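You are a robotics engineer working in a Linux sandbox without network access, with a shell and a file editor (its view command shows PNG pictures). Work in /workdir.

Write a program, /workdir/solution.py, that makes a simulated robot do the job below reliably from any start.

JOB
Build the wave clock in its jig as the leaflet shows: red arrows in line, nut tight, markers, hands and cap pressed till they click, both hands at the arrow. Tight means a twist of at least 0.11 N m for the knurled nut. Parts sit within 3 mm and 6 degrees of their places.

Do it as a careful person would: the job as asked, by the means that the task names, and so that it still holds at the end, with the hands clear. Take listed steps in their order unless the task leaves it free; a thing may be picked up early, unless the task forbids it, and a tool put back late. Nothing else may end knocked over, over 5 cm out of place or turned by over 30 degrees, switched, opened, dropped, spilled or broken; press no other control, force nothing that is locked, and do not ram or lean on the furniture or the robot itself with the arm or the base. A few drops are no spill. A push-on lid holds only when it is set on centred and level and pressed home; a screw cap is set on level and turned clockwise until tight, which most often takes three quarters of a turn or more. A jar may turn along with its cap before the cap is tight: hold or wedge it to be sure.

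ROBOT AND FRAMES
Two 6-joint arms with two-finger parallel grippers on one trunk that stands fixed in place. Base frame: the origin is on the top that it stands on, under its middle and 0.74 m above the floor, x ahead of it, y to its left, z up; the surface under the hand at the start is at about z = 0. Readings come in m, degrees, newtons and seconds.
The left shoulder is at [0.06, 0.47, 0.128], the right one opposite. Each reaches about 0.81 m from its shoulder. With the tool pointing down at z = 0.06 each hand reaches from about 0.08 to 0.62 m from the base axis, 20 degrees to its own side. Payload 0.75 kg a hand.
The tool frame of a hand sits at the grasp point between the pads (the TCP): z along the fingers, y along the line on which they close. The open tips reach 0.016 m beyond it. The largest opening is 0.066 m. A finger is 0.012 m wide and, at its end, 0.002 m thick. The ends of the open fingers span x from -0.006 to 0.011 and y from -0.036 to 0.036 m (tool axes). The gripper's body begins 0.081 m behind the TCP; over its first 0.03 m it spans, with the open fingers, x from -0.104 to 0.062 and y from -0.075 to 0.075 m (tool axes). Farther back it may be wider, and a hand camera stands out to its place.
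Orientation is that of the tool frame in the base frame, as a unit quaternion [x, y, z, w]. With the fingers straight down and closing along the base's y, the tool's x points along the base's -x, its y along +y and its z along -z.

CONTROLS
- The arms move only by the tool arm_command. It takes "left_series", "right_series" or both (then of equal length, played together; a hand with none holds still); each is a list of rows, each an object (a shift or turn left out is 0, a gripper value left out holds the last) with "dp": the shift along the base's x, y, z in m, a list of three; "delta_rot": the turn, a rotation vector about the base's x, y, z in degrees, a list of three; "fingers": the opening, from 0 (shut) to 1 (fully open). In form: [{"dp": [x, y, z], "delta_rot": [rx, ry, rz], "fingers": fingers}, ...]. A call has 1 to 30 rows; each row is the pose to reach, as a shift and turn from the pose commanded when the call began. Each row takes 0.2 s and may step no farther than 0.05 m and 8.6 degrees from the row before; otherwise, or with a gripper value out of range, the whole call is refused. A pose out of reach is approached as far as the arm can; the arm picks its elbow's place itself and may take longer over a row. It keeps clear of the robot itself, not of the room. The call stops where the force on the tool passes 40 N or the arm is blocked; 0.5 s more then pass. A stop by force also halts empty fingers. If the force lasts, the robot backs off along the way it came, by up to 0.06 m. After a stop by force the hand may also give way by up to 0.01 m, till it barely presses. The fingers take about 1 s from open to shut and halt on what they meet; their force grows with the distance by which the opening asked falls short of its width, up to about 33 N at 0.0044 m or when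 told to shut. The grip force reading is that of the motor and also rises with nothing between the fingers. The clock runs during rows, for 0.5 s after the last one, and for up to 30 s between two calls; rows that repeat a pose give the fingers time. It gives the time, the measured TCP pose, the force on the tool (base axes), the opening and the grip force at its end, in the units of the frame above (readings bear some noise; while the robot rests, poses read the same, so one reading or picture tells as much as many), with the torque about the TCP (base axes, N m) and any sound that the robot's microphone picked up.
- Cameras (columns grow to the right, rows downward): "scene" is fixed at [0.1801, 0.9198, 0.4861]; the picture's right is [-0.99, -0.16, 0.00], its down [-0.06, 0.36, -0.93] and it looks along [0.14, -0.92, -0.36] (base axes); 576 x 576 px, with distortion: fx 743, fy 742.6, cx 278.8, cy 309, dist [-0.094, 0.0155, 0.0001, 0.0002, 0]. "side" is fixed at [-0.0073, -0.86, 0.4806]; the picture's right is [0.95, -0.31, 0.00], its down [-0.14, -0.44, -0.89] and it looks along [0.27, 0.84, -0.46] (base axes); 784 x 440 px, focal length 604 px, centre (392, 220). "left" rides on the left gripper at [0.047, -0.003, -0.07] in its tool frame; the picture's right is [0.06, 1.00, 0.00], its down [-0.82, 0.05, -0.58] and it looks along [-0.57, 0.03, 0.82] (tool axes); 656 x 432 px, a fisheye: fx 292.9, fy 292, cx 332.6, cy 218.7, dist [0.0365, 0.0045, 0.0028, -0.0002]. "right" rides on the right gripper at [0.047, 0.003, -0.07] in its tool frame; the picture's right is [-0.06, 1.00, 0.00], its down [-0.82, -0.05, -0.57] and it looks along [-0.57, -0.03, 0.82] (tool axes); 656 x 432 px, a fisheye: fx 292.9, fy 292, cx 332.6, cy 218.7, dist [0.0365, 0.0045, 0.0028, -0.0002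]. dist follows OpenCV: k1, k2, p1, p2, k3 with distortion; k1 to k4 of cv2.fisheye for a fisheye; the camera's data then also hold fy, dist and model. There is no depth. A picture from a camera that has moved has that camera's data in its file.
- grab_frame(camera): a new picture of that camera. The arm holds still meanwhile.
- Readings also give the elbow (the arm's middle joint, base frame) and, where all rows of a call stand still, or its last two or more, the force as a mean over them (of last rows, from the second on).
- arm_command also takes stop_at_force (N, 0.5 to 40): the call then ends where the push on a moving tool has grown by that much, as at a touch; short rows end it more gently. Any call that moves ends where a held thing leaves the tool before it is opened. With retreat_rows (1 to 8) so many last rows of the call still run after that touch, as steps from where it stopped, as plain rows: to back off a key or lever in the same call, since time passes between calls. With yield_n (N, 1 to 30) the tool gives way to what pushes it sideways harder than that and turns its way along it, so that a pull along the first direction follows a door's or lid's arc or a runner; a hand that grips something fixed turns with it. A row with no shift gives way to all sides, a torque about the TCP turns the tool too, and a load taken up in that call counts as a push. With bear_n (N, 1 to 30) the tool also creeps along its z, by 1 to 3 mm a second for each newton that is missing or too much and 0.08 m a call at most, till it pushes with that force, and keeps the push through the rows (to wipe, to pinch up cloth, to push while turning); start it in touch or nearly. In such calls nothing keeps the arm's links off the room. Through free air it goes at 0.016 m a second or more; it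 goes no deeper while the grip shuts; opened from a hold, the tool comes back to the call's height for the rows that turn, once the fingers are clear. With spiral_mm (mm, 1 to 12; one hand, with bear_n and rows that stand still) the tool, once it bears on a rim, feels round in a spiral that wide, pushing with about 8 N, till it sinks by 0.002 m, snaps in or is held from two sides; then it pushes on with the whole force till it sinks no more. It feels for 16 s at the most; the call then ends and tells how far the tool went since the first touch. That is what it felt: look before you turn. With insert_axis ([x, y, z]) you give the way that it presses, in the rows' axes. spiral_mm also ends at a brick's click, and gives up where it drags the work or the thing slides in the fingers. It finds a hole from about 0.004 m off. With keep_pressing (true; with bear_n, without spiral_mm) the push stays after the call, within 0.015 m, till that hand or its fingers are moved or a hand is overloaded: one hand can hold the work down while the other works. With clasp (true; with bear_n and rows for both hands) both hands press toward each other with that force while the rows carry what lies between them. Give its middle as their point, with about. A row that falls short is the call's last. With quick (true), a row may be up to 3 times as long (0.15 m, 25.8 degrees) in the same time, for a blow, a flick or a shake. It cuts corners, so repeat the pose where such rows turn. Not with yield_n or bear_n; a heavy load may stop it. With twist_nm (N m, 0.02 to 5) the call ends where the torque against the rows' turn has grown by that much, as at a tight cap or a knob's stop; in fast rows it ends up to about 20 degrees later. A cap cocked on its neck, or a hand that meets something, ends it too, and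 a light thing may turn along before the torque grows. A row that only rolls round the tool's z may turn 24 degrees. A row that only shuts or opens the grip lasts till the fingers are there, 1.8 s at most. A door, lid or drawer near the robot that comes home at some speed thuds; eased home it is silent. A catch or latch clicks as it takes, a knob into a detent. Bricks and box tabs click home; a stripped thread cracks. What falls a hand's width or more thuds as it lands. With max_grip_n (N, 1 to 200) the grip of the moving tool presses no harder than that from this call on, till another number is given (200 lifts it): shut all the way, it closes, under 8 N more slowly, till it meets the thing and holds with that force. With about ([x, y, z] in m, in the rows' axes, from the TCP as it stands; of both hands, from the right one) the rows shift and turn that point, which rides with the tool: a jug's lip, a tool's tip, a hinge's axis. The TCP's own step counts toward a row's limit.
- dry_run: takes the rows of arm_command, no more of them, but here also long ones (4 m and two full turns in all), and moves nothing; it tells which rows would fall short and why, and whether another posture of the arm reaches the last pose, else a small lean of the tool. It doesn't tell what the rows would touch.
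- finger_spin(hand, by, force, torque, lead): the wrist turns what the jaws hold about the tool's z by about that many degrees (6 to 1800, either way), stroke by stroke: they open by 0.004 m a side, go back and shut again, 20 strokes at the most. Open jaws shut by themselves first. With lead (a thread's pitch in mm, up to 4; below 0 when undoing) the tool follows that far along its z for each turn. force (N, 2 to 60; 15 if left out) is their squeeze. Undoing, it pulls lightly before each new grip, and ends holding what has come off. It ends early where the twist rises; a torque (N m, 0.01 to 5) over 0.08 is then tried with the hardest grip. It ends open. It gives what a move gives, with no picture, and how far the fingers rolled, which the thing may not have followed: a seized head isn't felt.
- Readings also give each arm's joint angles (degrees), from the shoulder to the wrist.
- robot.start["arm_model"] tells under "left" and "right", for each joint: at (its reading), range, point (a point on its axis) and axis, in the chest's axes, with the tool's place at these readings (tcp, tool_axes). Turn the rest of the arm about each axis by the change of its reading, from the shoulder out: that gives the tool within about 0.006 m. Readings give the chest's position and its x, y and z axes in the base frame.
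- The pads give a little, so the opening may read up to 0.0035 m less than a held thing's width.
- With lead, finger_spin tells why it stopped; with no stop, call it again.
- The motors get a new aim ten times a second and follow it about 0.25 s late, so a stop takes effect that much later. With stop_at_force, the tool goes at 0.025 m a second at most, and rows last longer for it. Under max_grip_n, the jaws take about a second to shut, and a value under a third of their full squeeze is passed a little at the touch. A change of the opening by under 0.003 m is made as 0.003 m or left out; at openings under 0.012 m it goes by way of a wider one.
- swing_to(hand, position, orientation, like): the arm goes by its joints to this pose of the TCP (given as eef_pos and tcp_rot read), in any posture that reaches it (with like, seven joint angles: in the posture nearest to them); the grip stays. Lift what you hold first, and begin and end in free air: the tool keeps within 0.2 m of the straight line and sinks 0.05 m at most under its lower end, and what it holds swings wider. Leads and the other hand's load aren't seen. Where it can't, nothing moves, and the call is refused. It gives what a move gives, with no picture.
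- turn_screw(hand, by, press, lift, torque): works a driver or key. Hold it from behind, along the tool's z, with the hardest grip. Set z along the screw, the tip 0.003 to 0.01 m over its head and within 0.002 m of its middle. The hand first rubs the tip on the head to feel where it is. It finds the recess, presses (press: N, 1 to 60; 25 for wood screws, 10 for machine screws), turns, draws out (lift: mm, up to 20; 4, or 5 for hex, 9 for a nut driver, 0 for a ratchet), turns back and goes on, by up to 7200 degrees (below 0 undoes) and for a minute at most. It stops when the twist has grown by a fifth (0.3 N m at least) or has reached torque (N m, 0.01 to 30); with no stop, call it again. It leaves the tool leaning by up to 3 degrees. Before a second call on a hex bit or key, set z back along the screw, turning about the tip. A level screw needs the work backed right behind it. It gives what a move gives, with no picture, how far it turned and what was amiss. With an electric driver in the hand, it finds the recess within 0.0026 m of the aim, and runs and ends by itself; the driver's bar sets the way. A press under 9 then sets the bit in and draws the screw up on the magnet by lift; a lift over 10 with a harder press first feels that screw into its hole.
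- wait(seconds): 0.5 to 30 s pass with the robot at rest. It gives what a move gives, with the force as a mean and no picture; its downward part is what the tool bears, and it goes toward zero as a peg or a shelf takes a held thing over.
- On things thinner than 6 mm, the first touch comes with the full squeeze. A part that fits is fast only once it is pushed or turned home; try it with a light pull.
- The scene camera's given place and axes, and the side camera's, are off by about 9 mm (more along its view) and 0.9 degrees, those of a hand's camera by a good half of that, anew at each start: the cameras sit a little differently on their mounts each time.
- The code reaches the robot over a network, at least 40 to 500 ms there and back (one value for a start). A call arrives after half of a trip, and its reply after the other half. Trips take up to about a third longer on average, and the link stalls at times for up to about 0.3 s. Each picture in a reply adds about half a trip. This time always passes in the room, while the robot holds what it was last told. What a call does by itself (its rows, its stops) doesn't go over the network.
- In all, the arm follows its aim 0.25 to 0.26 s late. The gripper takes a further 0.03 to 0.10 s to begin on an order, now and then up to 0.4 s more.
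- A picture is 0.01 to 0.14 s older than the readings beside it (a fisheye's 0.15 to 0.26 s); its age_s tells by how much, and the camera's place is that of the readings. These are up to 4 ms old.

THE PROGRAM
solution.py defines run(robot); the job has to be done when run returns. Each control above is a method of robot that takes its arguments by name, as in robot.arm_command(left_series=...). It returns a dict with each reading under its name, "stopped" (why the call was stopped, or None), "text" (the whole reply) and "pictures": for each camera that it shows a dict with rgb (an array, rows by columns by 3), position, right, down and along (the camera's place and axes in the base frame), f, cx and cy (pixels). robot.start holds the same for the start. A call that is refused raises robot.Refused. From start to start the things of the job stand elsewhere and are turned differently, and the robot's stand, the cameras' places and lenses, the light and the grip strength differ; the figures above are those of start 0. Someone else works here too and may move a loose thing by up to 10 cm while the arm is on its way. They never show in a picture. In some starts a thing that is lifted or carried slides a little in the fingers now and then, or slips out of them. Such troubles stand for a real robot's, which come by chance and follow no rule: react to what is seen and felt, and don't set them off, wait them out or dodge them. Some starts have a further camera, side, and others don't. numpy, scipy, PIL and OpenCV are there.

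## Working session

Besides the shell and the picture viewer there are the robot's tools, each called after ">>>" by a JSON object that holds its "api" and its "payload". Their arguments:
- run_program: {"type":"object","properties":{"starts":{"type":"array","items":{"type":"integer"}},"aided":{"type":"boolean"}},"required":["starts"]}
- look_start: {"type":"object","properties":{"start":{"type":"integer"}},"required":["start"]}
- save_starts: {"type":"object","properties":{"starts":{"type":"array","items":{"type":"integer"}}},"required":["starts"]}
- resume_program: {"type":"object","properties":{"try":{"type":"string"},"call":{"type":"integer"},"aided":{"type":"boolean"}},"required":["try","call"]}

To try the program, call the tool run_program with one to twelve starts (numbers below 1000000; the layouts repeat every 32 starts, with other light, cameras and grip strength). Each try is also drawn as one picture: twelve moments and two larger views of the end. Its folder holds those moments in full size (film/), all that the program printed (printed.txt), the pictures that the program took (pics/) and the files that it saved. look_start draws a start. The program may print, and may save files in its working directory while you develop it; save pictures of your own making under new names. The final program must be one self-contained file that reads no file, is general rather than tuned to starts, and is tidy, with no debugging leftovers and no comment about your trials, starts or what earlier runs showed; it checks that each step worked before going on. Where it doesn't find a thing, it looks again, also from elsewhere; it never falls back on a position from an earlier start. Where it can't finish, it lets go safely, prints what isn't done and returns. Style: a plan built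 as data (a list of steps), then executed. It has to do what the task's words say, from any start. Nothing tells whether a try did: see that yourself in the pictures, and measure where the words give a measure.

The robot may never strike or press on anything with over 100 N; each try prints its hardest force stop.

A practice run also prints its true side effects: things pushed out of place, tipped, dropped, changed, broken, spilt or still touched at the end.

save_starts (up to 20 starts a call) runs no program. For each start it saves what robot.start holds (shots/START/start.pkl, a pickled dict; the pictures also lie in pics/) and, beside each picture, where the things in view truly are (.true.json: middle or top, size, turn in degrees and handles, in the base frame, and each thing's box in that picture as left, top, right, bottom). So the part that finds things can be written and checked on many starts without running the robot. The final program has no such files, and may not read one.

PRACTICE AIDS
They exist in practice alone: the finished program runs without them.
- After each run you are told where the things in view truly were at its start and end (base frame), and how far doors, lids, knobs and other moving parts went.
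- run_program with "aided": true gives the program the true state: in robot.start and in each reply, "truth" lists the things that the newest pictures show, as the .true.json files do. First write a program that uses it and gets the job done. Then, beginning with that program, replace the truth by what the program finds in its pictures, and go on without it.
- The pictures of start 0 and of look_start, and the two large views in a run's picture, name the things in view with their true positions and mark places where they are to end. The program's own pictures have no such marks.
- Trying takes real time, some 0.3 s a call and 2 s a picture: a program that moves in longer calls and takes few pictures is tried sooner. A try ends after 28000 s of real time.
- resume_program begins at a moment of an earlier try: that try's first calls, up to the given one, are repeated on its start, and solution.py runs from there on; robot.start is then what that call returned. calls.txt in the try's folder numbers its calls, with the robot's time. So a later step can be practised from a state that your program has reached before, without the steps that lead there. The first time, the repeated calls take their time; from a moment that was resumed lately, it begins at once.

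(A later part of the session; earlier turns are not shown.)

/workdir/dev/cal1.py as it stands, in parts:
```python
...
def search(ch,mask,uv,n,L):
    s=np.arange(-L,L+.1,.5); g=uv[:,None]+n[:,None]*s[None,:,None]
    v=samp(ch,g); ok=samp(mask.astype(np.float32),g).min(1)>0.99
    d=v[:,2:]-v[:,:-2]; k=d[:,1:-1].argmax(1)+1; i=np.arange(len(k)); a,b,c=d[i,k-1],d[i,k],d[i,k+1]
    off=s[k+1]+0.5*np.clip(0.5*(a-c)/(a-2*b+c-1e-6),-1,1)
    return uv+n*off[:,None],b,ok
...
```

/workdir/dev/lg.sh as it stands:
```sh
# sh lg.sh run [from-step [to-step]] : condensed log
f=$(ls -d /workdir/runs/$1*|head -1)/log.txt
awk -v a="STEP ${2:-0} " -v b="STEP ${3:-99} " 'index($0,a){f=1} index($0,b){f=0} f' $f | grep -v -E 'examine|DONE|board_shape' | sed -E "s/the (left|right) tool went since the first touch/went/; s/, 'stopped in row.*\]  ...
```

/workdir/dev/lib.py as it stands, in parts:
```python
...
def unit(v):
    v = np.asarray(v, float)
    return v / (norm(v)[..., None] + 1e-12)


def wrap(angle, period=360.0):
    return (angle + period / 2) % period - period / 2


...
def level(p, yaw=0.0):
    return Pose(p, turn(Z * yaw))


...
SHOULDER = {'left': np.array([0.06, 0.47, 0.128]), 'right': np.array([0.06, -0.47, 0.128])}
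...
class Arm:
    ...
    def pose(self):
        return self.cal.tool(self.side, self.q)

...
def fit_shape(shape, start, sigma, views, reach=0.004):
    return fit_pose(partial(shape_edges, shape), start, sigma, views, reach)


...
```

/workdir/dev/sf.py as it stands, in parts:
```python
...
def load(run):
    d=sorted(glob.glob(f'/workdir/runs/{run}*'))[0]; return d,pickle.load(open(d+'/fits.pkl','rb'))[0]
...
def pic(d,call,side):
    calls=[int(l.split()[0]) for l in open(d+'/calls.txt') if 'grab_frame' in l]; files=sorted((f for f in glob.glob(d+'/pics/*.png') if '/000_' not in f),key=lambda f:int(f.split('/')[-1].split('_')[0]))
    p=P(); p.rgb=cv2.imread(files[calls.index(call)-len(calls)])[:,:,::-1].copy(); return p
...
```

```bash
cd /workdir/dev; for s in 34 49 41 62; do echo == $s; W=120 sh lg.sh 039_start$s 25 28 | grep -E 'measure_load|Setback|let_go|see |snap|press h' | sed -E 's/fit measure_load//; s/ -> .*//; s/PRINT Setback: the//' | cut -c1-100; done
```

```text
== 34
#469  hour hand d [0.0 -0.0 0.5] [ 0. -1.3 -0.5] sup 1.00/146
#471 let_go [130.4 29.9 0.7] yaw-105.1 tilt0.1 miss [0.4 -0.2 0.4]
#488  hour hand d [0.2 0.1 0.4] [0. 0. 0.7] sup 0.91/106
#522  hour hand d [0.4 0.1 -2.2] [-0. 3.1 -0.2] sup 0.85/95
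#548  hour hand d [0.0 0.0 0.3] [0. 0.3 0.1] sup 0.88/97
#575  hour hand d [-0.1 -0.0 0.5] [0. 0. 0.1] sup 0.90/98
#598  hour hand d [0.1 -0.0 1.6] [ 0.1 -2. 3.3] sup 0.89/102
#600  hour hand d [-0.0 0.0 -0.1] [ 0. -0.3 -0.1] sup 0.90/103
#607  hour hand d [0.1 0.1 10.2] [-0.1 -0.7 4.4] sup 0.83/67
#607  hour hand does not find its way in.
#610  hour hand d [-0.3 0.0 0.3] [-0. -0.2 0.4] sup 0.81/66
#619  hour hand d [-0.1 -0.0 0.8] [ 0. -0.1 8.5] sup 0.82/54
#619  hour hand does not find its way in.
#628 let_go [131.2 28.8 11.4] yaw-88.0 tilt0.3 miss [-173.9 -74.2 -52.3]
#646  hour hand d [0.2 0.1 -0.0] [ 0. -0.2 -0.5] sup 0.92/110
#651 NOTE left it sank and bears again or is held from two sides ['went: [-0.0011 0.0021 -0.0086]' '
#651 let_go [301.3 101.5 62.9] yaw0.7 tilt1.5 miss [-0.6 1.3 -0.7]
#658 see hour hand d [-0.2 0.8 0.4] [301.3 101.3 64.1] yaw-4.1 tilt0.4 sup 0.84/178 dial [301.8 101.
#671  minute hand d [-0.6 -0.1 0.9] [ 0. 1.6 -0.1] sup 0.99/103
#674 let_go [130.1 31.5 0.6] yaw-104.9 tilt0.2 miss [0.0 1.4 0.4]
#690  minute hand d [-0.1 0.1 1.2] [-0. 0.8 -0.1] sup 0.80/122
#729  minute hand d [0.1 0.2 -0.2] [-0. 5.6 -1.5] sup 0.78/111
#770  minute hand d [-0.1 0.1 2.4] [ 0.1 -0.7 -6.1] sup 0.35/33
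#808  minute hand d [-0.1 0.2 2.5] [-0.1 1.3 -7.5] sup 0.42/34
#844  minute hand d [-0.0 -0.0 0.3] [ -0. 0.1 -14.6] sup 0.76/32
#846  minute hand d [-0.1 -0.0 0.1] [0. 0.1 0.3] sup 0.90/37
#854  minute hand d [-0.1 -0.1 6.3] [-0. -0.2 0.8] sup 0.87/41
#854  minute hand does not find its way in.
#857  minute hand d [-0.1 -0.0 0.1] [ 0. -0.3 -0.1] sup 0.76/35
#867  minute hand d [-0.0 -0.0 0.2] [ 0. -0.1 0. ] sup 0.87/41
#867  minute hand does not find its way in.
#871 let_go [131.1 30.9 10.5] yaw-127.4 tilt6.9 miss [-174.1 -73.6 -62.0]
#894  minute hand d [-0.1 0.2 0.7] [-0. 1.3 -4.6] sup 0.83/126
#903  minute hand d [-0.0 -0.3 3.1] [ 0. -0.3 -1.1] sup 0.24/29
#903  minute hand does not find its way in.
#906  minute hand d [-0.2 0.1 11.1] [ 0. 0.1 -17. ] sup 0.42/21
#915  minute hand d [0.1 -0.1 5.1] [ 0. 0.2 -3.5] sup 0.69/25
#915  minute hand does not find its way in.
#922 let_go [133.1 28.6 16.6] yaw-154.7 tilt1.1 miss [-173.8 -76.6 -55.6]
#945  minute hand d [-0.1 0.2 0.1] [-0.2 3.5 -0.8] sup 0.81/109
#955  minute hand d [-0.1 -0.0 -12.2] [0. 0.4 5.1] sup 0.21/32
#955 let_go [301.1 101.1 69.8] yaw0.7 tilt0.1 miss [-0.5 -0.5 -2.4]
#963 NOTE left None ['heard: snap'] at [305.1 101.5 96.2] w 0.009
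#965 press height 0.4
#969 see minute hand d [-0.3 -0.0 0.7] [301.3 101.6 72.9] yaw1.0 tilt0.2 sup 0.37/92 dial [301.8 101
#982  red cap d [-0.0 -0.0 -0.0] [ 0. -0. -0.] sup 1.00/25
#1013  red cap d [0.0 0.0 -0.0] [-0. -0. -0.] sup 1.00/25
#1044  red cap d [0.0 0.0 -0.1] [-0. 0.2 0. ] sup 1.00/25
#1046  red cap d [-0.1 -0.0 0.3] [ 0. -0.3 -0. ] sup 0.88/22
#1051 NOTE right None ['heard: snap'] at [301.3 100.1 97.7] w 0.0108
#1052 let_go [301.5 101.4 78.6] yaw75.7 tilt0.1 miss [-0.1 1.4 -1.5]
#1060 see red cap d [0.9 0.3 0.1] [302.6 100.3 80.2] yaw-0.3 tilt0.1 sup 0.99/80 dial [303.0 100.1 5
== 49
#394  hour hand d [0.0 -0.0 0.5] [-0. -1.8 -0.6] sup 1.00/147
#401 let_go [115.1 75.8 -0.0] yaw-104.9 tilt0.3 miss [0.0 0.7 -0.3]
#420  hour hand d [0.1 0.0 1.0] [ 0. -0.2 0.4] sup 0.93/102
#466  hour hand d [-0.1 0.2 0.2] [-0. 0.7 -5.9] sup 0.52/37
#502  hour hand d [-0.2 -0.0 0.5] [ -0. 0.2 -19.7] sup 0.98/44
#539  hour hand d [-0.1 0.0 0.4] [-0. -0. -0.] sup 0.98/45
#577  hour hand d [-0.3 -0.0 0.9] [ 0. -0.3 0.6] sup 0.94/44
#579  hour hand d [-0.2 -0.1 0.3] [-0. -0.1 0. ] sup 0.88/42
#594  hour hand d [-0.1 -0.1 7.7] [ 0. -0.3 0.3] sup 0.80/41
#594  hour hand does not find its way in.
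#597  hour hand d [-0.1 -0.1 0.2] [ 0. -0.3 0.1] sup 0.87/45
#621  hour hand d [0.1 0.1 0.7] [-0. -0. 0.3] sup 0.88/42
#621  hour hand does not find its way in.
#627 let_go [115.5 76.5 12.9] yaw-128.6 tilt0.7 miss [-234.9 24.1 -50.7]
#644  hour hand d [0.2 0.0 0.4] [ 0. -0.2 0.9] sup 0.88/97
#649 NOTE left it sank and bears again or is held from two sides ['went: [-0.0018 0.0013 -0.0087]' '
#649 let_go [346.4 48.5 64.1] yaw0.1 tilt1.8 miss [-1.0 0.5 0.5]
#657 see hour hand d [-0.5 -0.0 -0.5] [346.7 48.5 63.2] yaw-0.1 tilt1.2 sup 0.90/197 dial [346.9 47.
#669  minute hand d [-0.4 -0.0 1.5] [0. 1.1 0.2] sup 0.99/103
#675 let_go [114.8 75.4 1.2] yaw-105.0 tilt0.2 miss [-0.2 0.3 0.9]
#691  minute hand d [-0.0 0.1 1.0] [-0. 0.6 -0.8] sup 0.86/123
#725  minute hand d [-0.1 0.0 0.4] [ 0. 1.3 -0.1] sup 0.87/122
#764  minute hand d [0.1 0.1 -1.3] [ 0. 5.7 -1.3] sup 0.71/90
#802  minute hand d [-0.2 -0.1 1.4] [-0. 0.1 -0.7] sup 0.85/109
#837  minute hand d [-0.1 0.0 0.2] [-0. 0.4 -0.5] sup 0.86/109
#839  minute hand d [-0.1 -0.0 0.1] [-0. 0.1 0. ] sup 0.85/110
#845 NOTE left it sank and bears again or is held from two sides ['went: [-0.0009 0.0011 -0.0085]' '
#845 let_go [345.2 48.7 72.8] yaw1.0 tilt2.0 miss [-1.4 0.4 0.6]
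#853 see minute hand d [-0.2 -0.4 0.1] [346.0 48.3 72.3] yaw0.2 tilt0.9 sup 0.63/181 dial [346.3 47.
#866  red cap d [-0.1 -0.0 0.1] [-0. -0.2 0. ] sup 1.00/27
#902  red cap d [-0.0 -0.1 0.0] [ 0. -0.1 0. ] sup 1.00/27
#936  red cap d [0.0 -0.0 -0.0] [ 0. -0. -0.] sup 1.00/27
#938  red cap d [0.0 -0.0 0.0] [ 0. -0. 0.] sup 1.00/27
#946  red cap d [0.1 0.0 3.3] [-0. 0. 0.] sup 1.00/28
#946 let_go [345.0 46.4 82.0] yaw58.9 tilt0.4 miss [-1.4 -1.2 1.9]
#959 NOTE right None ['heard: snap'] at [346.5 50.2 108.5] w 0.0
#961 press height 2.9
#965 see red cap d [0.7 0.2 0.1] [347.2 47.9 80.2] yaw-0.1 tilt0.1 sup 0.98/87 dial [347.4 47.5 55.0
== 41
#441  hour hand d [-0.2 0.0 0.2] [-0. -0.6 0.9] sup 0.89/136
#474  hour hand d [0.4 -0.0 -0.3] [ 0. -0.9 0.3] sup 0.98/149
#513  hour hand d [-0.0 0.0 0.4] [ 0. -0.1 0.1] sup 0.90/137
#557  hour hand d [-0.1 -0.0 0.7] [ 0. -0.4 0.2] sup 0.96/146
#599  hour hand d [0.1 -0.0 0.6] [ 0. -0.5 0.7] sup 0.92/140
#601  hour hand d [-0.1 0.0 0.2] [ 0. -0.3 0.1] sup 0.95/145
#609 NOTE right it sank and bears again or is held from two sides ['went: [-0.0009 -0.0024 -0.0085]'
#609 let_go [257.1 49.2 64.1] yaw2.5 tilt1.2 miss [-0.6 -0.5 0.4]
#616 see hour hand d [-0.3 -0.4 0.4] [257.3 48.9 64.1] yaw2.4 tilt1.1 sup 0.87/197 dial [257.6 48.9 
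#629  minute hand d [-0.6 -0.1 2.0] [-0. 0.2 -0.2] sup 0.72/79
#668  minute hand d [-0.3 0.0 1.1] [-0. -0.5 0.1] sup 0.62/68
#699  minute hand d [-0.1 0.0 0.4] [-0. -0.5 0. ] sup 0.65/71
#736  minute hand d [-0.3 0.0 0.8] [ 0. -0.1 0.1] sup 0.57/63
#771  minute hand d [0.3 -0.1 -0.4] [-0. -0.4 -0.1] sup 0.71/78
#773  minute hand d [0.1 0.1 -0.4] [-0. 0. 0.1] sup 0.63/69
#779 NOTE right it sank and bears again or is held from two sides ['went: [0.0 -0.0002 -0.0008]' 'he
#779 let_go [256.9 49.5 74.7] yaw0.6 tilt0.6 miss [0.3 0.4 2.5]
#786 see minute hand d [-0.4 0.5 0.3] [256.1 49.5 72.5] yaw0.2 tilt1.2 sup 0.64/197 dial [256.6 49.1
#798  red cap d [-0.1 -0.0 0.7] [ 0. -0. 0.] sup 1.00/27
#832  red cap d [0.0 -0.0 0.1] [ 0. -0. -0.] sup 1.00/27
#865  red cap d [0.0 -0.0 0.0] [ 0. -0. -0.] sup 1.00/27
#867  red cap d [0.0 0.0 -0.0] [ 0. -0. -0.] sup 1.00/27
#876  red cap d [-0.1 0.0 -0.3] [-0. 0. 0.] sup 0.96/26
#876  red cap does not find its way in.
#879  red cap d [0.0 -0.0 0.0] [0. 0.1 0. ] sup 0.96/26
#888 NOTE right None ['heard: snap'] at [256.4 51.0 96.8] w 0.011
#889 let_go [255.9 49.3 79.9] yaw75.3 tilt0.1 miss [-0.5 0.4 -0.2]
#896 see red cap d [-0.2 0.3 0.4] [256.2 49.2 80.5] yaw0.5 tilt0.1 sup 0.96/89 dial [256.8 49.0 55.0
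== 62
#382  hour hand d [-0.2 0.0 0.5] [ 0.1 -1.6 -0.3] sup 0.96/137
#413  hour hand d [0.2 0.1 0.8] [ 0. -2. 0.5] sup 0.92/132
#452  hour hand d [1.1 0.0 2.0] [ 0.2 -3.7 1. ] sup 0.86/126
#488  hour hand d [0.4 -0.0 0.5] [ 0. -2. 0.9] sup 0.90/135
#530  hour hand d [0.3 -0.5 0.4] [-0.1 -0.8 12.9] sup 0.50/77
#532  hour hand d [0.9 0.4 -2.3] [ 0. -0.6 2.8] sup 0.57/86
#542  hour hand d [-0.4 -0.0 7.3] [0.1 0.7 2.8] sup 0.86/131
#542  hour hand does not find its way in.
#545  hour hand d [-0.0 -0.1 0.1] [ 0. -0.6 -0.1] sup 0.92/140
#560  hour hand d [-0.1 0.1 0.2] [ 0. -0.1 0.5] sup 0.86/131
#560  hour hand does not find its way in.
#567 let_go [399.7 -289.1 25.2] yaw-63.7 tilt10.4 miss [145.5 -288.3 -38.0]
#587  hour hand lies where no hand can take it.
#591  hour hand lies where no hand can take it.
#595  hour hand lies where no hand can take it.
#599  hour hand lies where no hand can take it.
```

```bash
cd /workdir/dev; cat > wy.py <<'E'
import pickle,glob,sys
from lib import *
import lib
rows=[]
for f in sorted(glob.glob('../runs/03[0-9]*/fits.pkl')):
    try: F,cal=pickle.load(open(f,'rb'))
    except Exception as e: continue
    for n,who,what,fit,views in F:
        if who=='measure_load' and what.name.endswith('hand') and fit.support>0.55:
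            rows.append((wrap(2*fit.pose.yaw)/2,views[0][3]*1000,what.name[0],f[8:19],n,views[0][1][0]))
rows.sort()
import itertools
for k,g in itertools.groupby(rows,key=lambda r:round(r[0]/2.5)*2.5):
    g=list(g); print(k,len(g),'w',np.round(np.percentile([r[1] for r in g],[0,25,50,75,100]),1))
E
python wy.py
```

```text
-75.0 1 w [12.2 12.2 12.2 12.2 12.2]
-45.0 3 w [12.7 12.7 12.7 12.8 12.9]
-30.0 4 w [12.4 12.4 12.4 12.4 12.4]
-27.5 1 w [12.2 12.2 12.2 12.2 12.2]
-25.0 10 w [10.3 12.  12.  12.  12.2]
-22.5 13 w [12.1 12.1 12.2 12.2 12.2]
-20.0 4 w [10.1 11.2 11.5 11.6 12. ]
-17.5 2 w [10.8 11.2 11.6 11.9 12.3]
-15.0 2 w [12.3 12.3 12.4 12.4 12.4]
-7.5 2 w [11.3 11.4 11.4 11.4 11.5]
-5.0 5 w [12.7 12.7 12.7 12.7 12.9]
-2.5 10 w [12.7 12.7 12.8 12.8 12.9]
0.0 69 w [12.7 12.7 12.9 12.9 13. ]
2.5 6 w [12.8 13.  13.  13.  13. ]
5.0 6 w [12.8 12.9 12.9 12.9 12.9]
7.5 2 w [11.5 11.5 11.5 11.5 11.5]
17.5 2 w [10.8 11.2 11.6 12.  12.4]
20.0 3 w [12.2 12.2 12.2 12.2 12.3]
22.5 1 w [12.2 12.2 12.2 12.2 12.2]
```

```bash
cd /workdir/dev
for s in 37 34 41 49; do echo == $s; W=150 sh lg.sh 037_start$s 13 25 | grep -v -E 'fit take|take w' | grep -B9 -E 'not find|not clicked' | grep -v -E "before|RECOVER|STEP" | sed -E 's/fit (measure_load|refit) //; s/ -> .*//' | cut -c1-120; done | head -90
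```

```text
== 37
#550 dial_shape d [-0.3 -0.0 0.3] [ 0.1 -0. 0.1] sup 0.63/24
#553 down [0.1 0.3 5.9] [0.1 0.1 0.1] F [-0.5 1. 5.1] w 0.0111
#554 push4 [0.1 0.2 5.9] [0. 0.1 0.1] F [1.3 3.4 9.6] w 0.0111
#555 NOTE right None ['went: [0.0017 0.0011 -0.005]'] at [313.0 -26.9 73.5] w 0.0117
#555 spiral [1.9 1.3 1.1] [ 1.2 -0.6 -0.5] F [ -5.4 -12.7 11.9] w 0.0117
#556 push12 [2.7 2.5 -1.1] [ 0.1 -0.2 -0.3] F [ -6. -14.1 23.9] w 0.0117
#557 push3 [2.8 2.8 -1.3] [-0.5 0.1 -0.2] F [-4.1 -7.6 20.4] w 0.0117
#558 small d [-0.0 -0.1 2.3] [0. 0.1 0. ] sup 0.19/6
#558 PRINT Setback: the small does not find its way in.
--
#561 dial_shape d [-1.3 0.4 -0.0] [0. 0. 0.2] sup 0.37/10
#568 down [-0.8 -0.6 4.8] [-0.1 0.1 -0.1] F [1.4 3.3 0.5] w 0.0117
#569 push4 [-0.8 -0.7 4.7] [-0.1 0. -0. ] F [0.4 1.1 1.1] w 0.0117
#570 NOTE right None ['went: [0.0027 0.0032 -0.0026]'] at [313.7 -25.4 71.4] w 0.0117
#570 spiral [2.5 2.8 -1.0] [ 1. -0.7 -1.7] F [4. 3.5 8.2] w 0.0117
#571 push12 [1.5 2.1 -1.1] [ 0. -0.1 1.1] F [ 2.4 1.9 20.7] w 0.0117
#572 push3 [1.5 2.0 -1.2] [ 0. -0.2 1.1] F [ 4.8 5.5 13.7] w 0.0117
#573 small d [0.0 0.1 3.9] [-0. 0. 0.] sup 0.26/8
#573 PRINT Setback: the small does not find its way in.
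--
#595 dial_shape d [-0.8 -1.2 0.1] [-0. 0. 0.7] sup 0.60/32
#622 down [0.4 -0.5 8.7] [0.4 0.1 0.1] F [-0.4 -5.1 11.9] w 0.0117
#623 push4 [0.4 -0.5 8.8] [0.4 0.1 0.1] F [ 1.6 -4. 18.3] w 0.0117
#624 NOTE right None ['went: [-0.0004 -0.0099 -0.0001]'] at [317.1 -47.8 70.4] w 0.0117
#624 spiral [-0.0 -10.2 8.8] [0.5 0.1 1.7] F [ 2.1 5.3 10.4] w 0.0117
#625 push12 [-0.1 -10.5 9.0] [ 0.8 -0.1 0.2] F [-5.4 -5.4 28.7] w 0.0117
#626 push3 [-0.4 -11.1 8.9] [-0.2 0.1 -0.4] F [ 0.1 3.5 10.6] w 0.0117
#627 small d [-0.3 0.2 2.1] [-0. -0. 0.] sup 0.71/25
#627 PRINT Setback: the small does not find its way in.
--
#630 dial_shape d [0.5 0.8 0.1] [-0. 0. -0.1] sup 0.70/26
#648 down [-0.3 0.9 10.5] [ 0.5 -0.1 0. ] F [ 3. -2.1 19.9] w 0.0117
#649 push4 [-0.2 0.9 10.7] [ 0.6 -0.2 -0.1] F [ 0.2 -3.6 21.2] w 0.0117
#650 NOTE right None ['went: [0.0003 0.0036 0.0001]'] at [317.8 -32.7 70.4] w 0.0117
#650 spiral [0.1 4.4 10.8] [-0.6 0.5 1. ] F [ 3.3 5.7 12.5] w 0.0117
#651 push12 [0.2 3.9 10.8] [0.7 0.3 0.4] F [-7.3 -9.6 30.8] w 0.0117
#652 push3 [0.2 4.2 10.7] [0.2 0.4 0.7] F [ 1.1 3.5 14.1] w 0.0117
#653 small d [-0.2 0.0 -0.8] [0. 0.1 0. ] sup 0.66/23
#653 PRINT Setback: the small does not find its way in.
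== 34
#438 dial_shape d [-0.0 0.5 0.5] [-0. -0. 0.6] sup 0.81/58
#444 down [0.1 0.5 7.5] [ 0.1 0. -0.1] F [-1. -3.3 2.5] w 0.0166
#445 push4 [0.2 0.6 7.5] [ 0.1 -0. -0.2] F [-1.3 -1.9 5.9] w 0.0166
#446 NOTE right it sank and bears again or is held from two sides ['went: [-0.0014 -0.0031 -0.0055]' at [299.9 4.6 72.0]
#446 spiral [-1.2 -2.5 1.8] [ 0.8 -0.3 0.2] F [-0.9 -2.9 1.5] w 0.0166
#447 push12 [-1.1 -2.4 1.8] [ 0.5 -0.2 0.2] F [-1.5 -2.7 12. ] w 0.0166
#448 push3 [-1.2 -2.3 1.7] [ 0.1 -0.1 0.2] F [-0.2 1.2 2.1] w 0.0166
#449 large d [0.2 -0.0 2.2] [ 0. -0.1 -0. ] sup 1.00/45
#449 PRINT Setback: the large does not find its way in.
--
#452 dial_shape d [-0.4 -0.4 0.5] [ 0. -0. 0.2] sup 0.71/52
#460 down [-0.0 0.2 7.7] [ 0.1 -0.1 -0. ] F [-2.1 -4.1 4. ] w 0.0166
#461 push4 [-0.0 0.2 7.7] [ 0.2 -0.2 0. ] F [ 0.9 2.7 10.4] w 0.0166
#462 NOTE right it sank and bears again or is held from two sides ['went: [-0.004 -0.0068 -0.0032]' at [297.2 0.3 72.1] 
#462 spiral [-4.0 -6.5 4.2] [ 1.9 -0.8 0.2] F [-1.8 -4.7 -1.8] w 0.0166
#463 push12 [-3.4 -6.0 4.3] [ 0.3 -0.2 0.1] F [-2.9 -5.8 15.1] w 0.0166
#464 push3 [-3.5 -5.9 4.2] [-0.1 -0.1 0.1] F [-1.7 -2.3 2.6] w 0.0166
#465 large d [-0.4 -0.3 5.8] [ 0. -0.7 -0. ] sup 0.62/28
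#465 PRINT Setback: the large does not find its way in.
== 41
#473 dial_shape d [-0.0 -0.2 0.4] [ 0.1 0. -0.1] sup 0.81/71
#475 down [0.4 0.8 6.3] [ 0.3 -0.2 0.2] F [-0.8 0.2 -1.5] w 0.0165
#476 push4 [0.4 0.9 6.3] [ 0.4 -0.3 0.2] F [1.5 5. 6.7] w 0.0165
#477 NOTE right it sank and bears again or is held from two sides ['went: [-0.0008 -0.0015 -0.0079]' at [251.1 143.1 74.
#477 spiral [-0.1 -0.5 -1.7] [ 1.4 -0.3 -0.9] F [1.4 5.8 1.1] w 0.0165
#478 push12 [-2.8 -1.4 -1.8] [-0.4 0. 0.1] F [-2. -3.5 8.8] w 0.0165
#479 push3 [-2.8 -1.4 -1.9] [-0.3 0.1 0.1] F [ 3.5 10.6 6.6] w 0.0165
#480 large d [-0.3 0.0 4.5] [-0. -1.5 0. ] sup 0.89/51
#480 PRINT Setback: the large does not find its way in.
--
#496 push20 [-1.0 -0.2 2.2] [ 0.3 -0.2 -0.4] F [ 4.2 11.4 32. ] w 0.0165
#497 push26 [-1.1 -0.3 2.3] [ 0.1 -0. -0.3] F [ -2.7 -10.2 30.5] w 0.0165
#498 push31 [-1.0 -0.5 2.3] [ 0. 0.1 -0.3] F [-2.4 -9. 35.3] w 0.0165
#499 push3 [-1.1 -0.5 2.2] [ 0.3 0. -0.3] F [ 2.2 9.9 11.1] w 0.0165
#500 large d [-0.0 0.1 0.5] [-0. -0.1 -0. ] sup 0.93/50
#500 let_go [248.5 145.1 57.7] yaw78.6 tilt0.4 miss [-1.2 -0.6 2.7]
#509 push12 at [249.3 146.1 62.7] F [0.3 1.9 7.2]
#510 push0 at [249.2 145.6 62.6] F [ 3.9 14.8 -1. ]
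#511 press height -4.9
#511 PRINT Setback: the large has not clicked home.
== 49
#456 NOTE left it sank and bears again or is held from two sides ['went: [-0.0012 0.0027 -0.0064]' at [251.3 42.8 71.3] 
#456 spiral [-0.5 1.7 0.4] [-0.4 -0.4 0.4] F [0.3 1.5 0.9] w 0.0164
#457 push12 [-0.5 1.6 0.2] [-0.1 -0. 0.1] F [-1. 3.9 12.2] w 0.0164
#458 push20 [-0.6 1.5 0.1] [-0.1 -0. 0. ] F [ 1.3 -3.2 21. ] w 0.0164
#459 push26 [-0.5 1.5 0.1] [-0.1 -0. 0. ] F [ 1.4 -2.9 28.8] w 0.0164
#460 push31 [-0.7 1.4 0.0] [-0.1 -0. -0.1] F [-1.5 1.4 30.1] w 0.0164
#461 push3 [-0.3 1.6 0.2] [-0.1 -0.1 0. ] F [ 1.2 -2.3 7.6] w 0.0164
#462 large d [-0.5 -0.0 3.2] [ 0. -0.6 -0. ] sup 1.00/46
```

```bash
cd /workdir/dev; cat > ms.py <<'E'
import re,glob,sys,numpy as np
from lib import SHOULDER
np.set_printoptions(precision=2,suppress=True,linewidth=170)
num=lambda s:np.array([float(x) for x in re.findall(r'-?\d+\.?\d*',s)])
R=[]
for f in sorted(sum((glob.glob(f'../runs/{p}*/log.txt') for p in sys.argv[1:]),[])):
    cur=None
    for l in open(f):
        m=re.search(r'plan_move (large|small) marker.* (left|right) .*lean (\d+)/(\d+) depth ([-\d.]+) to dial (\[[^]]*\])',l)
        if m: cur=dict(run=f[8:19],kind=m[1],arm=m[2],lean=int(m[4]),depth=float(m[5]),goal=num(m[6]),ev=[]); R.append(cur)
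        elif 'plan_move' in l: cur=None
        elif cur is not None:
            m=re.match(r'#(\d+) +(down|push\d+|spiral) (\[[^]]*\]) (\[[^]]*\])',l)
            if m: cur['ev'].append((m[2],num(m[3]),num(m[4])))
            if 'heard: snap' in l: cur['ev'].append(('snap',None,None))
for arm in ('left','right'):
  for kind in ('large','small'):
    hit,mis,fin=[],[],[]
    for c in R:
        if c['arm']!=arm or c['kind']!=kind or not c['ev'] or c['ev'][0][0]!='down': continue
        u=(c['goal']/1000-SHOULDER[arm])[:2]; u/=np.hypot(*u); B=np.array([u,[-u[1],u[0]]])
        p4=next(e for e in c['ev'] if e[0]=='push4')
        (hit if p4[1][2]<4.5 else mis).append(np.r_[B@c['ev'][0][1][:2],c['ev'][0][1][2],p4[1][2],c['lean']])
        if p4[1][2]>=4.5:
            s=[e for e in c['ev'] if e[0]=='spiral']
            if s and s[0][1][2]<3 and any(e[0]=='snap' for e in c['ev']): t=np.radians(s[0][2]); fin.append(B@(s[0][1][:2]+18*np.array([-t[1],t[0]])))
    hit,mis,fin=map(np.array,(hit,mis,fin))
    print(arm,kind,'hit',len(hit),len(hit) and hit.mean(0),'miss',len(mis),len(mis) and mis.mean(0),'found at',len(fin) and (fin.mean(0),fin.std(0)))
    if len(mis): print('   miss heights',np.sort(mis[:,3]))
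E
python ms.py 036 037
```

```text
left large hit 8 [-0.46  0.15  3.67  3.01  6.25] miss 17 [ 0.4  -0.15  6.36  6.32  5.  ] found at (array([-1.18, -0.23]), array([1.04, 0.87]))
   miss heights [5.2 5.3 5.5 6.1 6.2 6.2 6.3 6.3 6.6 6.6 6.7 6.7 6.7 6.7 6.7 6.8 6.8]
left small hit 11 [-0.18 -0.08  4.25  3.23  9.09] miss 10 [ 0.27 -0.12  5.56  5.42  7.5 ] found at (array([-0.06, -0.45]), array([1.49, 0.68]))
   miss heights [4.8 5.1 5.2 5.3 5.3 5.5 5.6 5.7 5.8 5.9]
right large hit 5 [-0.33  0.3   3.38  2.82 19.  ] miss 15 [ 0.4  -0.04  6.61  6.49  7.33] found at (array([-0.64, -0.02]), array([0.63, 0.3 ]))
   miss heights [4.7 5.4 5.7 6.2 6.3 6.4 6.4 6.6 6.6 6.7 6.9 7.2 7.3 7.4 7.5]
right small hit 43 [-0.28 -0.03  3.73  2.48 13.72] miss 18 [ 0.1  -0.16  5.49  5.42  8.61] found at (array([-0.02,  0.16]), array([1.4 , 0.58]))
   miss heights [4.5 4.7 4.7 4.8 4.8 4.8 4.9 5.2 5.2 5.2 5.4 5.4 5.5 5.6 5.9 5.9 6.2 8.8]
```

```bash
cd /workdir/dev; cat > ms2.py <<'E'
import re,glob,sys,numpy as np
from lib import SHOULDER
np.set_printoptions(precision=2,suppress=True,linewidth=170)
num=lambda s:np.array([float(x) for x in re.findall(r'-?\d+\.?\d*',s)])
import collections
A=collections.defaultdict(list)
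for f in sorted(sum((glob.glob(f'../runs/{p}*/log.txt') for p in sys.argv[1:]),[])):
    cur=None; per=collections.defaultdict(list)
    for l in open(f):
        m=re.search(r'plan_move (large marker|small marker|red cap).* (left|right) .*lean (\d+)/(\d+) depth ([-\d.]+) to dial (\[[^]]*\])',l)
        if m: cur=dict(kind=m[1][:5],arm=m[2],lean=int(m[4]),goal=num(m[6]),snap=0,sp=0)
        elif 'plan_move' in l or 'Setback' in l: cur=None
        elif cur is not None:
            m=re.search(r'fit measure_load .* d (\[[^]]*\]) (\[[^]]*\])',l)
            if m and 'ml' not in cur: cur['ml']=num(m[1])
            m=re.search(r'fit refit dial_shape d (\[[^]]*\])',l)
            if m: cur['dd']=num(m[1])
            m=re.match(r'#(\d+) +(push\d+|spiral) (\[[^]]*\]) (\[[^]]*\])',l)
            if m: t=np.radians(num(m[4])); cur['last']=num(m[3])[:2]+18*np.array([-t[1],t[0]]); cur['z']=num(m[3])[2]; cur['sp']|=m[2]=='spiral'
            if 'heard: snap' in l: cur['snap']=1
            if 'let_go' in l and cur['snap'] and 'dd' in cur:
                u=(cur['goal']/1000-SHOULDER[cur['arm']])[:2]; u/=np.hypot(*u); B=np.array([u,[-u[1],u[0]]])
                r=np.r_[B@cur['last'],cur['z'],cur['ml'],B@cur['dd'][:2],cur['dd'][2]]
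                A[cur['arm'],cur['kind'],cur['sp']].append(r); per[cur['arm']].append(r[:2]); cur=None
    print(f[8:19],{k:(len(v),np.median(v,0)) for k,v in per.items()})
for k in sorted(A): print(k,len(A[k]),'final r,t,z | inhand xyz | dial r,t,z',np.median(A[k],0),np.std(A[k],0)[:2])
E
python ms2.py 036 037; grep -n "def dial_shape" -A22 ../src/d_landmarks.py;  grep -n "def shape_edges" -A22 ../src/*.py | cut -d- -f3-
```

```text
036_start14 {}
036_start15 {}
036_start17 {}
036_start2/ {}
036_start21 {'left': (4, array([-0.99,  0.04])), 'right': (7, array([-1.32, -0.03]))}
036_start22 {'left': (8, array([-1.16,  0.11])), 'right': (4, array([-0.61, -0.14]))}
036_start23 {'left': (1, array([-0.36,  0.01])), 'right': (1, array([-0.5 ,  0.36]))}
036_start5/ {'right': (8, array([-0.39,  0.01])), 'left': (4, array([-1.43, -0.28]))}
037_start34 {'right': (5, array([-0.11,  0.58])), 'left': (6, array([-0.78, -0.2 ]))}
037_start37 {'right': (9, array([-0.88, -0.02])), 'left': (2, array([-1.02,  0.27]))}
037_start41 {'left': (1, array([-0.95, -0.19])), 'right': (11, array([-0.65, -0.04]))}
037_start47 {}
037_start49 {'right': (8, array([-0.79,  0.03])), 'left': (3, array([-0.61, -0.01]))}
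037_start52 {'right': (8, array([-0.32,  0.02])), 'left': (4, array([-1.76, -0.25]))}
037_start55 {'left': (4, array([-1.48, -0.03])), 'right': (9, array([-0.5 ,  0.17]))}
037_start56 {'left': (1, array([-0.48, -0.26])), 'right': (11, array([-0.5 ,  0.04]))}
('left', 'large', 0) 5 final r,t,z | inhand xyz | dial r,t,z [-1.12 -0.24  1.2  -0.2   0.    0.5   0.08 -0.22  0.5 ] [0.36 0.41]
('left', 'large', 1) 13 final r,t,z | inhand xyz | dial r,t,z [-1.47 -0.13  0.8  -0.2   0.    0.8  -0.14 -0.05  0.4 ] [0.88 0.78]
('left', 'small', 0) 11 final r,t,z | inhand xyz | dial r,t,z [-0.68  0.02  0.5   0.1   0.    0.   -0.29 -0.06  0.3 ] [0.48 0.26]
('left', 'small', 1) 9 final r,t,z | inhand xyz | dial r,t,z [-0.66 -0.26  0.7   0.1   0.   -0.1  -0.14  0.21  0.2 ] [1.22 0.27]
('right', 'large', 0) 5 final r,t,z | inhand xyz | dial r,t,z [-0.48 -0.06  0.7  -0.2   0.    0.2  -0.62 -0.31  0.5 ] [0.44 0.34]
('right', 'large', 1) 12 final r,t,z | inhand xyz | dial r,t,z [-0.5  -0.02  1.1  -0.3   0.    1.   -0.08 -0.16  0.4 ] [0.61 0.32]
('right', 'red c', 1) 6 final r,t,z | inhand xyz | dial r,t,z [ 0.35  0.4   0.45 -0.05  0.    0.6  -0.25 -0.14  0.3 ] [0.44 0.72]
('right', 'small', 0) 44 final r,t,z | inhand xyz | dial r,t,z [-0.84 -0.01  0.3   0.    0.    0.   -0.13 -0.09  0.3 ] [0.68 0.55]
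('right', 'small', 1) 14 final r,t,z | inhand xyz | dial r,t,z [-0.41  0.1   0.35  0.1   0.    0.15 -0.09 -0.08  0.3 ] [1.4  0.59]
31:def dial_shape(eye, hours=HOURS, centre=True, marked=()):
32-    """The dial's rim, the holes of these hours, the hole in its centre, and the small markers at the marked hours."""
33-    rim = circle([0, 0, 0], DIAL_RADIUS, 120)
34-    holes = [circle(dial_hole(hour), hole_radius(hour), 12) for hour in hours] + [circle([0, 0, 0], 0.00433, 12)] * centre
35-    for hour in marked:
36-        top, foot = (circle(dial_hole(hour) + Z * z, 0.0064, 16) for z in (0.0098, 0.0002))
37-        holes += [top[top.facing(eye) < 0], foot[foot.facing(eye) > 0]]
38-    return [(rim[rim.facing(eye) < 0], 'rim'), (joined(holes), 'hole')]
39-
40-
41-def slab_shape(top, thickness, eye):
42-    side_seen = top.facing(eye) * thickness / norm(top.points - eye)
43-    return [(top[side_seen <= 0.001], 'board'), (top[side_seen > 0.001], 'crease')]
44-
45-
46-def board_shape(name, eye):
47-    length, breadth, thickness = BOARDS[name]
48-    return slab_shape(polygon(rectangle(length, breadth), thickness, 0.006), thickness, eye)
49-
50-
51-def jig_shape(eye, turned=True, pocket=True):
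52-    """The jig's base; with turned also its tab, and with pocket the walls that take the movement."""
53-    top, walls = circle([0, 0, JIG_FLOOR], JIG_RADIUS, 120), []
../src/d_landmarks.py:71:def shape_edges(shape, place, picture, camera, reach):
    """Looks for a shape's edges within reach pixels of where they are expected."""
    light, bench, wood, clear = (picture.layer(name) for name in ('light', 'bench', 'wood', 'clear'))
    coarse, found, shown = reach > 5, [(np.zeros((0, 3)), np.zeros((0, 2)), np.zeros((0, 2)))], 0
    for outline, sort in shown_sets(shape, place, picture, camera):
        if len(outline.points) == 0 or (coarse and sort in ('hole', 'wall')):
            continue
        pixels, normals = outline.placed(place).seen_by(camera)
        if sort in ('board', 'crease'):
            image, least = (bench - wood, 0.1) if coarse else (-picture.layer('warmth'), 0.01)
        elif sort == 'rim':
            image, least = (bench + wood, 0.1) if coarse else (-light, 0.015)
        else:
            image, least = (picture.layer('shade'), 0.02) if coarse else (light, 0.008)
        offset, rise = strongest_rise(image, pixels, normals, reach)
        pixels = pixels + normals * offset[:, None]
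        inner, outer = pixels - 3.5 * normals, pixels + 3.5 * normals
        good = rise > least
        if sort == 'dark':
            good &= sample(light, inner) < 0.3 * sample(light, outer)
        else:
            good &= np.minimum(sample(clear, inner), sample(clear, outer)) > 0.99
        if sort == 'board' or (sort == 'crease' and coarse):
```

```bash
cd /workdir/dev; cat sf.py | head -30; cat > dz.py <<'E'
from sf import *
import collections
for run in sys.argv[1:]:
    d=sorted(glob.glob(f'/workdir/runs/{run}*'))[0]; F,cal=pickle.load(open(d+'/fits.pkl','rb')); A=collections.defaultdict(list)
    for n,who,what,f,views in F:
        if who=='refit' and getattr(what,'func',None) is dial_shape and f.support>0.5 and f.pose.p[1]<0.2:
            V=[]
            for call,side,c,w in views:
                p=pic(d,call,side); p.width=w; p.cal=cal; p.side=side; V.append((p,c))
            start=level([*f.pose.p[:2],FACE],f.pose.yaw)
            g=fit_shape(what,start,(2,2,3,0.1,0.1,1.5),V,0.003); u=unit((start.p-SHOULDER[side])*[1,1,0]); e=(g.pose.p-start.p)*1e3
            A[side,len(views)].append([e@u,e@np.cross(Z,u),e[2],g.support-f.support,(f.pose.p[2]-FACE)*1e3])
    for k in sorted(A): print(run,k,len(A[k]),np.median(A[k],0).round(2),np.std(A[k],0).round(2)[:3])
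E
python dz.py 037_start52 037_start55 037_start49 037_start37
```

```text
# show fits: python sf.py run call[:who] ...
from dv import *
import sys,glob
def load(run):
    d=sorted(glob.glob(f'/workdir/runs/{run}*'))[0]; return d,pickle.load(open(d+'/fits.pkl','rb'))[0]
class P: pass
def pic(d,call,side):
    calls=[int(l.split()[0]) for l in open(d+'/calls.txt') if 'grab_frame' in l]; files=sorted((f for f in glob.glob(d+'/pics/*.png') if '/000_' not in f),key=lambda f:int(f.split('/')[-1].split('_')[0]))
    p=P(); p.rgb=cv2.imread(files[calls.index(call)-len(calls)])[:,:,::-1].copy(); return p
def views(d,V,cal):
    out=[]
    for c,side,cam,width in V:
        p=Picture.__new__(Picture); p.rgb=pic(d,c,side).rgb; p.side,p.width,p.cal,p.layers,p.lens,p.call=side,width,cal,{},cam,c; out.append((p,cam))
    return out
if __name__=='__main__':
  ims=[];lab=[]
  for spec in sys.argv[1:]:
    run,call,*who=spec.split(':'); d,F=load(run)
    S=[f for f in F if f[0]==int(call) and (not who or who[0] in f[1] or who[0] in getattr(f[2],'name',''))]
    n,w,what,f,V=max(S,key=lambda f:f[3].count or f[3].support) if len(who)<2 else S[int(who[1])]
    for c,side,cam,width in V:
        p=pic(d,c,side)
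        if isinstance(what,Kind): im=crop(p,cam,what,f.pose,*((149,1) if what in POINTED else (49,3)))
        else:
            im=p.rgb
            for o,_ in what(f.pose.inverse()(cam.p)):
                for u in cam.project(f.pose(o.points)): cv2.circle(im,tuple(u.round().astype(int).tolist()),1,(255,0,255),-1)
            im=cv2.resize(im,(455,299),interpolation=cv2.INTER_AREA)
        ims.append(im); lab.append(f'{run} #{c} {w[:8]} {f.support:.2f}')
  sheet(ims,cols=4 if max(i.shape[1] for i in ims)<310 else 3,labels=lab)Traceback (most recent call last):
  File "/workdir/dev/dz.py", line 11, in <module>
    g=fit_shape(what,start,(2,2,3,0.1,0.1,1.5),V,0.003); u=unit((start.p-SHOULDER[side])*[1,1,0]); e=(g.pose.p-start.p)*1e3
  File "/workdir/dev/lib.py", line 995, in fit_shape
    return fit_pose(partial(shape_edges, shape), start, sigma, views, reach)
  File "/workdir/dev/lib.py", line 971, in fit_pose
    found = [(camera, edges_of(pose, picture, camera, np.clip(narrowing * reach * camera.focal[0] / norm(camera.p - pose.p), 1.8, 25))) for picture, camera in views]
                      ~~~~~~~~^^^^^^^^^^^^^^^^^^^^^^^^^^^^^^^^^^^^^^^^^^^^^^^^^^^^^^^^^^^^^^^^^^^^^^^^^^^^^^^^^^^^^^^^^^^^^^^^^^^^^^^^
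  File "/workdir/dev/lib.py", line 597, in shape_edges
    light, bench, wood, clear = (picture.layer(name) for name in ('light', 'bench', 'wood', 'clear'))
    ^^^^^^^^^^^^^^^^^^^^^^^^^
  File "/workdir/dev/lib.py", line 597, in <genexpr>
    light, bench, wood, clear = (picture.layer(name) for name in ('light', 'bench', 'wood', 'clear'))
                                 ^^^^^^^^^^^^^
AttributeError: 'P' object has no attribute 'layer'
```

```bash
cd /workdir/dev; cat > dz.py <<'E'
from sf import *
import collections
for run in sys.argv[1:]:
    d=sorted(glob.glob(f'/workdir/runs/{run}*'))[0]; F,cal=pickle.load(open(d+'/fits.pkl','rb')); A=collections.defaultdict(list)
    for n,who,what,f,W in F:
        if who=='refit' and getattr(what,'func',None) is dial_shape and f.support>0.5 and f.pose.p[1]<0.2:
            V=views(d,W,cal); side=W[0][1]
            start=level([*f.pose.p[:2],FACE],f.pose.yaw)
            g=fit_shape(what,start,(2,2,3,0.1,0.1,1.5),V,0.003); u=unit((start.p-SHOULDER[side])*[1,1,0]); e=(g.pose.p-start.p)*1e3
            A[side,len(W)].append([e@u,e@np.cross(Z,u),e[2],g.support-f.support,(f.pose.p[2]-FACE)*1e3])
    for k in sorted(A): print(run,k,len(A[k]),np.median(A[k],0).round(2),np.std(A[k],0).round(2)[:3])
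E
python dz.py 037_start52 037_start55 037_start49 037_start37; cat ../src/c_calibration.py
```

```text
037_start52 ('left', 1) 11 [ 0.03 -0.03  0.7  -0.02  0.46] [0.18 0.12 0.12]
037_start52 ('left', 2) 2 [ 0.02  0.02  0.81 -0.    0.69] [0.   0.02 0.06]
037_start52 ('left', 3) 1 [-0.   -0.    0.09 -0.    0.08] [0. 0. 0.]
037_start52 ('right', 1) 10 [-0.12  0.01  0.64 -0.    0.35] [0.17 0.11 0.22]
037_start52 ('right', 2) 3 [-0.   -0.    0.21  0.    0.19] [0.  0.  0.1]
037_start55 ('left', 1) 5 [-0.06 -0.01  0.67  0.03  0.47] [0.17 0.22 0.16]
037_start55 ('left', 2) 2 [-0.01  0.01  0.65  0.    0.61] [0.01 0.   0.03]
037_start55 ('left', 3) 1 [-0.01  0.    0.16  0.    0.14] [0. 0. 0.]
037_start55 ('right', 1) 12 [-0.06 -0.    0.49  0.    0.31] [0.17 0.07 0.2 ]
037_start55 ('right', 2) 3 [-0.01  0.    0.25  0.    0.22] [0.   0.   0.04]
037_start49 ('left', 1) 5 [-0.03 -0.01  0.56  0.    0.44] [0.03 0.03 0.23]
037_start49 ('left', 2) 2 [-0.    0.01  0.55  0.01  0.48] [0.01 0.01 0.04]
037_start49 ('right', 1) 11 [-0.04  0.    0.71  0.    0.47] [0.14 0.12 0.15]
037_start49 ('right', 2) 6 [-0.01  0.    0.17  0.    0.15] [0.   0.   0.09]
037_start37 ('left', 1) 5 [-0.04 -0.04  0.82 -0.01  0.47] [0.09 0.04 0.18]
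037_start37 ('left', 2) 2 [-0.01  0.    0.51  0.01  0.48] [0.   0.   0.09]
037_start37 ('left', 3) 1 [-0.01 -0.    0.18 -0.    0.16] [0. 0. 0.]
037_start37 ('right', 1) 17 [-0.1   0.03  0.55  0.    0.11] [0.24 0.25 0.53]
037_start37 ('right', 2) 3 [-0.01  0.    0.17  0.01  0.15] [0.   0.   0.05]


# ---------------------------------------------------------------- calibration

@dataclass
class Edges:
    """Points on a thing's edges (in its own frame), where a picture shows them, and how many were looked for."""
    points: np.ndarray
    pixels: np.ndarray
    normals: np.ndarray
    sought: int
    scatter: float


class Calibration:
    """One least-squares estimate of both arms' errors and of the landmarks' places. Its unknowns are in mm and degrees."""
    SHAKE = np.array([0.12, 0.12, 0.12, 0.04, 0.04, 0.04])

    def __init__(self):
        self.x, self.sigma, self.covariance = np.zeros(0), np.zeros(0), np.zeros((0, 0))
        self.blocks, self.homes, self.shapes, self.pictures = {}, {}, {}, []
        for side in SIDES:
            self.add_block(side + ' arm', [7, 7, 2, 0.5, 0.5, 1, 0.7, 0.7, 2.5, 2.5, 2.5])
            self.add_block(side + ' mount', [3.5, 3.5, 3.5, 0.4, 0.4, 0.4])
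            self.add_block(side + ' lens', [0.15, 0.4, 0.4])

    def add_block(self, name, sigma):
        self.blocks[name] = np.arange(len(sigma)) + len(self.x)
        self.x, self.sigma = np.r_[self.x, np.zeros(len(sigma))], np.r_[self.sigma, sigma]
        self.covariance = np.pad(self.covariance, (0, len(sigma))) + np.diag(np.r_[0 * self.x[:-len(sigma)], np.square(sigma)])

    def add_landmark(self, name, shape, home):
        """Enters a thing that stands level, at a known height, somewhere near its home pose."""
        self.homes[name], self.shapes[name] = home, shape
        self.add_block(name, [30, 30, 0.01, 0.002, 0.002, 8])

    def landmark(self, name):
        x = self.x[self.blocks[name]]
        return self.homes[name].turned(x[3:]).shifted(x[:3] * MM)

    def base(self, side):
        x = self.x[self.blocks[side + ' arm']]
        return Pose(SHOULDER[side] + x[:3] * MM, turn([x[3], x[4], 0]))

    def zeros(self, side):
        return self.x[self.blocks[side + ' arm']][5:]

    def mount(self, side):
        x = self.x[self.blocks[side + ' mount']]
        return MOUNT[side].turned(x[3:]).shifted(x[:3] * MM)

    def tool(self, side, q):
        """Where the tool truly is when the joints read q."""
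        return forward(side, q + self.zeros(side), self.base(side))[0]

    def joints(self, side, tool, wrist_down=True):
        """What the joints read when the tool truly has this pose."""
        q = inverse(side, tool, self.base(side), wrist_down)
        return None if q is None else q - self.zeros(side)

    def camera(self, picture):
        x, lens = self.x[self.blocks[picture.side + ' lens']], picture.lens
        pose = self.tool(picture.side, picture.q) @ self.mount(picture.side)
        return Camera(pose, lens.focal * (1 + x[0] / 100), lens.centre + x[1:], lens.dist)

    def place(self, picture, landmark):
        return self.tool(picture.side, picture.q) if landmark == 'fingers' else self.landmark(landmark)

    def shape(self, picture, landmark):
        return partial(finger_shape, picture.width) if landmark == 'fingers' else self.shapes[landmark]

    def linearise(self, picture, landmark, edges):
        """Residuals in pixels, their derivatives by all unknowns, and by a shake of the hand."""
        side, camera, place = picture.side, self.camera(picture), self.place(picture, landmark)
        tool, points, axes = forward(side, picture.q + self.zeros(side), self.base(side))
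        world = place(edges.points)
        pixels, slope = camera.project(world), camera.slope(world, edges.normals)
        wrench = np.c_[slope, np.cross(world, slope)]
        J, shake = np.zeros((len(world), len(self.x))), np.zeros((len(world), 6))
        J[:, self.blocks[side + ' mount']] = -wrench @ np.vstack([slides(tool.R.T), hinges(camera.p, tool.R.T)]).T
        J[:, self.blocks[side + ' lens']] = np.c_[((pixels - camera.centre) * edges.normals).sum(1) / 100, edges.normals]
        if landmark != 'fingers':
            J[:, self.blocks[side + ' arm']] = -wrench @ np.vstack([slides(np.eye(3)), hinges(points[0], np.eye(3)[:2]), hinges(points, axes)]).T
            J[:, self.blocks[landmark]] = wrench @ np.vstack([slides(np.eye(3)), hinges(place.p, np.eye(3))]).T
            shake = wrench @ np.vstack([slides(np.eye(3)), hinges(camera.p, np.eye(3))]).T * self.SHAKE
        return ((pixels - edges.pixels) * edges.normals).sum(1), J, shake

    def spread(self, picture, landmark):
        """The present uncertainty, in pixels, of where a picture shows a landmark's edges."""
        place, camera = self.place(picture, landmark), self.camera(picture)
        outline = joined(outline for outline, _ in shown_sets(self.shape(picture, landmark), place, picture, camera))
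        if len(outline.points) < 8:
            return 0.0
        J = self.linearise(picture, landmark, Edges(outline.points, *outline.placed(place).seen_by(camera), 0, 1))[1]
        return float(np.sqrt(np.percentile(((J @ self.covariance) * J).sum(1), 90)))

    def set_up(self, picture):
        """A picture's share of the normal equations, with outliers weighed down and the shake eliminated."""
        parts = [np.column_stack(self.linearise(picture, name, edges)) / edges.scatter for name, edges in picture.sightings.items() if len(edges.points)]
        if not parts:
            picture.equations = None
            return
        rows = np.vstack(parts)
        rows /= np.sqrt(1 + (rows[:, :1] / 1.5) ** 2)
        used = np.flatnonzero(np.abs(rows[:, 1:-6]).max(0))
        main, shake = np.c_[rows[:, 0], rows[:, 1 + used]], rows[:, -6:]
        mixed = shake.T @ main
        normal = main.T @ main - mixed.T @ np.linalg.solve(shake.T @ shake + np.eye(6), mixed)
        picture.equations = used, normal[1:, 1:], normal[1:, 1:] @ self.x[used] - normal[1:, 0]

    def solve(self, pictures, rounds=2):
        for _ in range(rounds):
            for picture in pictures:
                self.set_up(picture)
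            A, b = np.diag(self.sigma ** -2.0), np.zeros(len(self.x))
            for used, share, pull in (p.equations for p in self.pictures if p.equations):
                A[np.ix_(used, used)] += share
                b[used] += pull
            self.covariance = np.linalg.inv(A)
            self.x = self.covariance @ b

    def absorb(self, picture, landmarks, reach=None):
        """Finds the landmarks' edges in a picture, searching ever more narrowly, and takes them into the estimate."""
        if picture not in self.pictures:
            self.pictures.append(picture)
        reach = float(np.clip(reach or 3 * max(self.spread(picture, name) for name in landmarks), 4, 40))
        while True:
            for name in landmarks:
                picture.sightings[name] = shape_edges(self.shape(picture, name), self.place(picture, name), picture, self.camera(picture), max(reach, 2))
            self.solve([picture])
            if reach < 2:
                return
            reach *= 0.6
```

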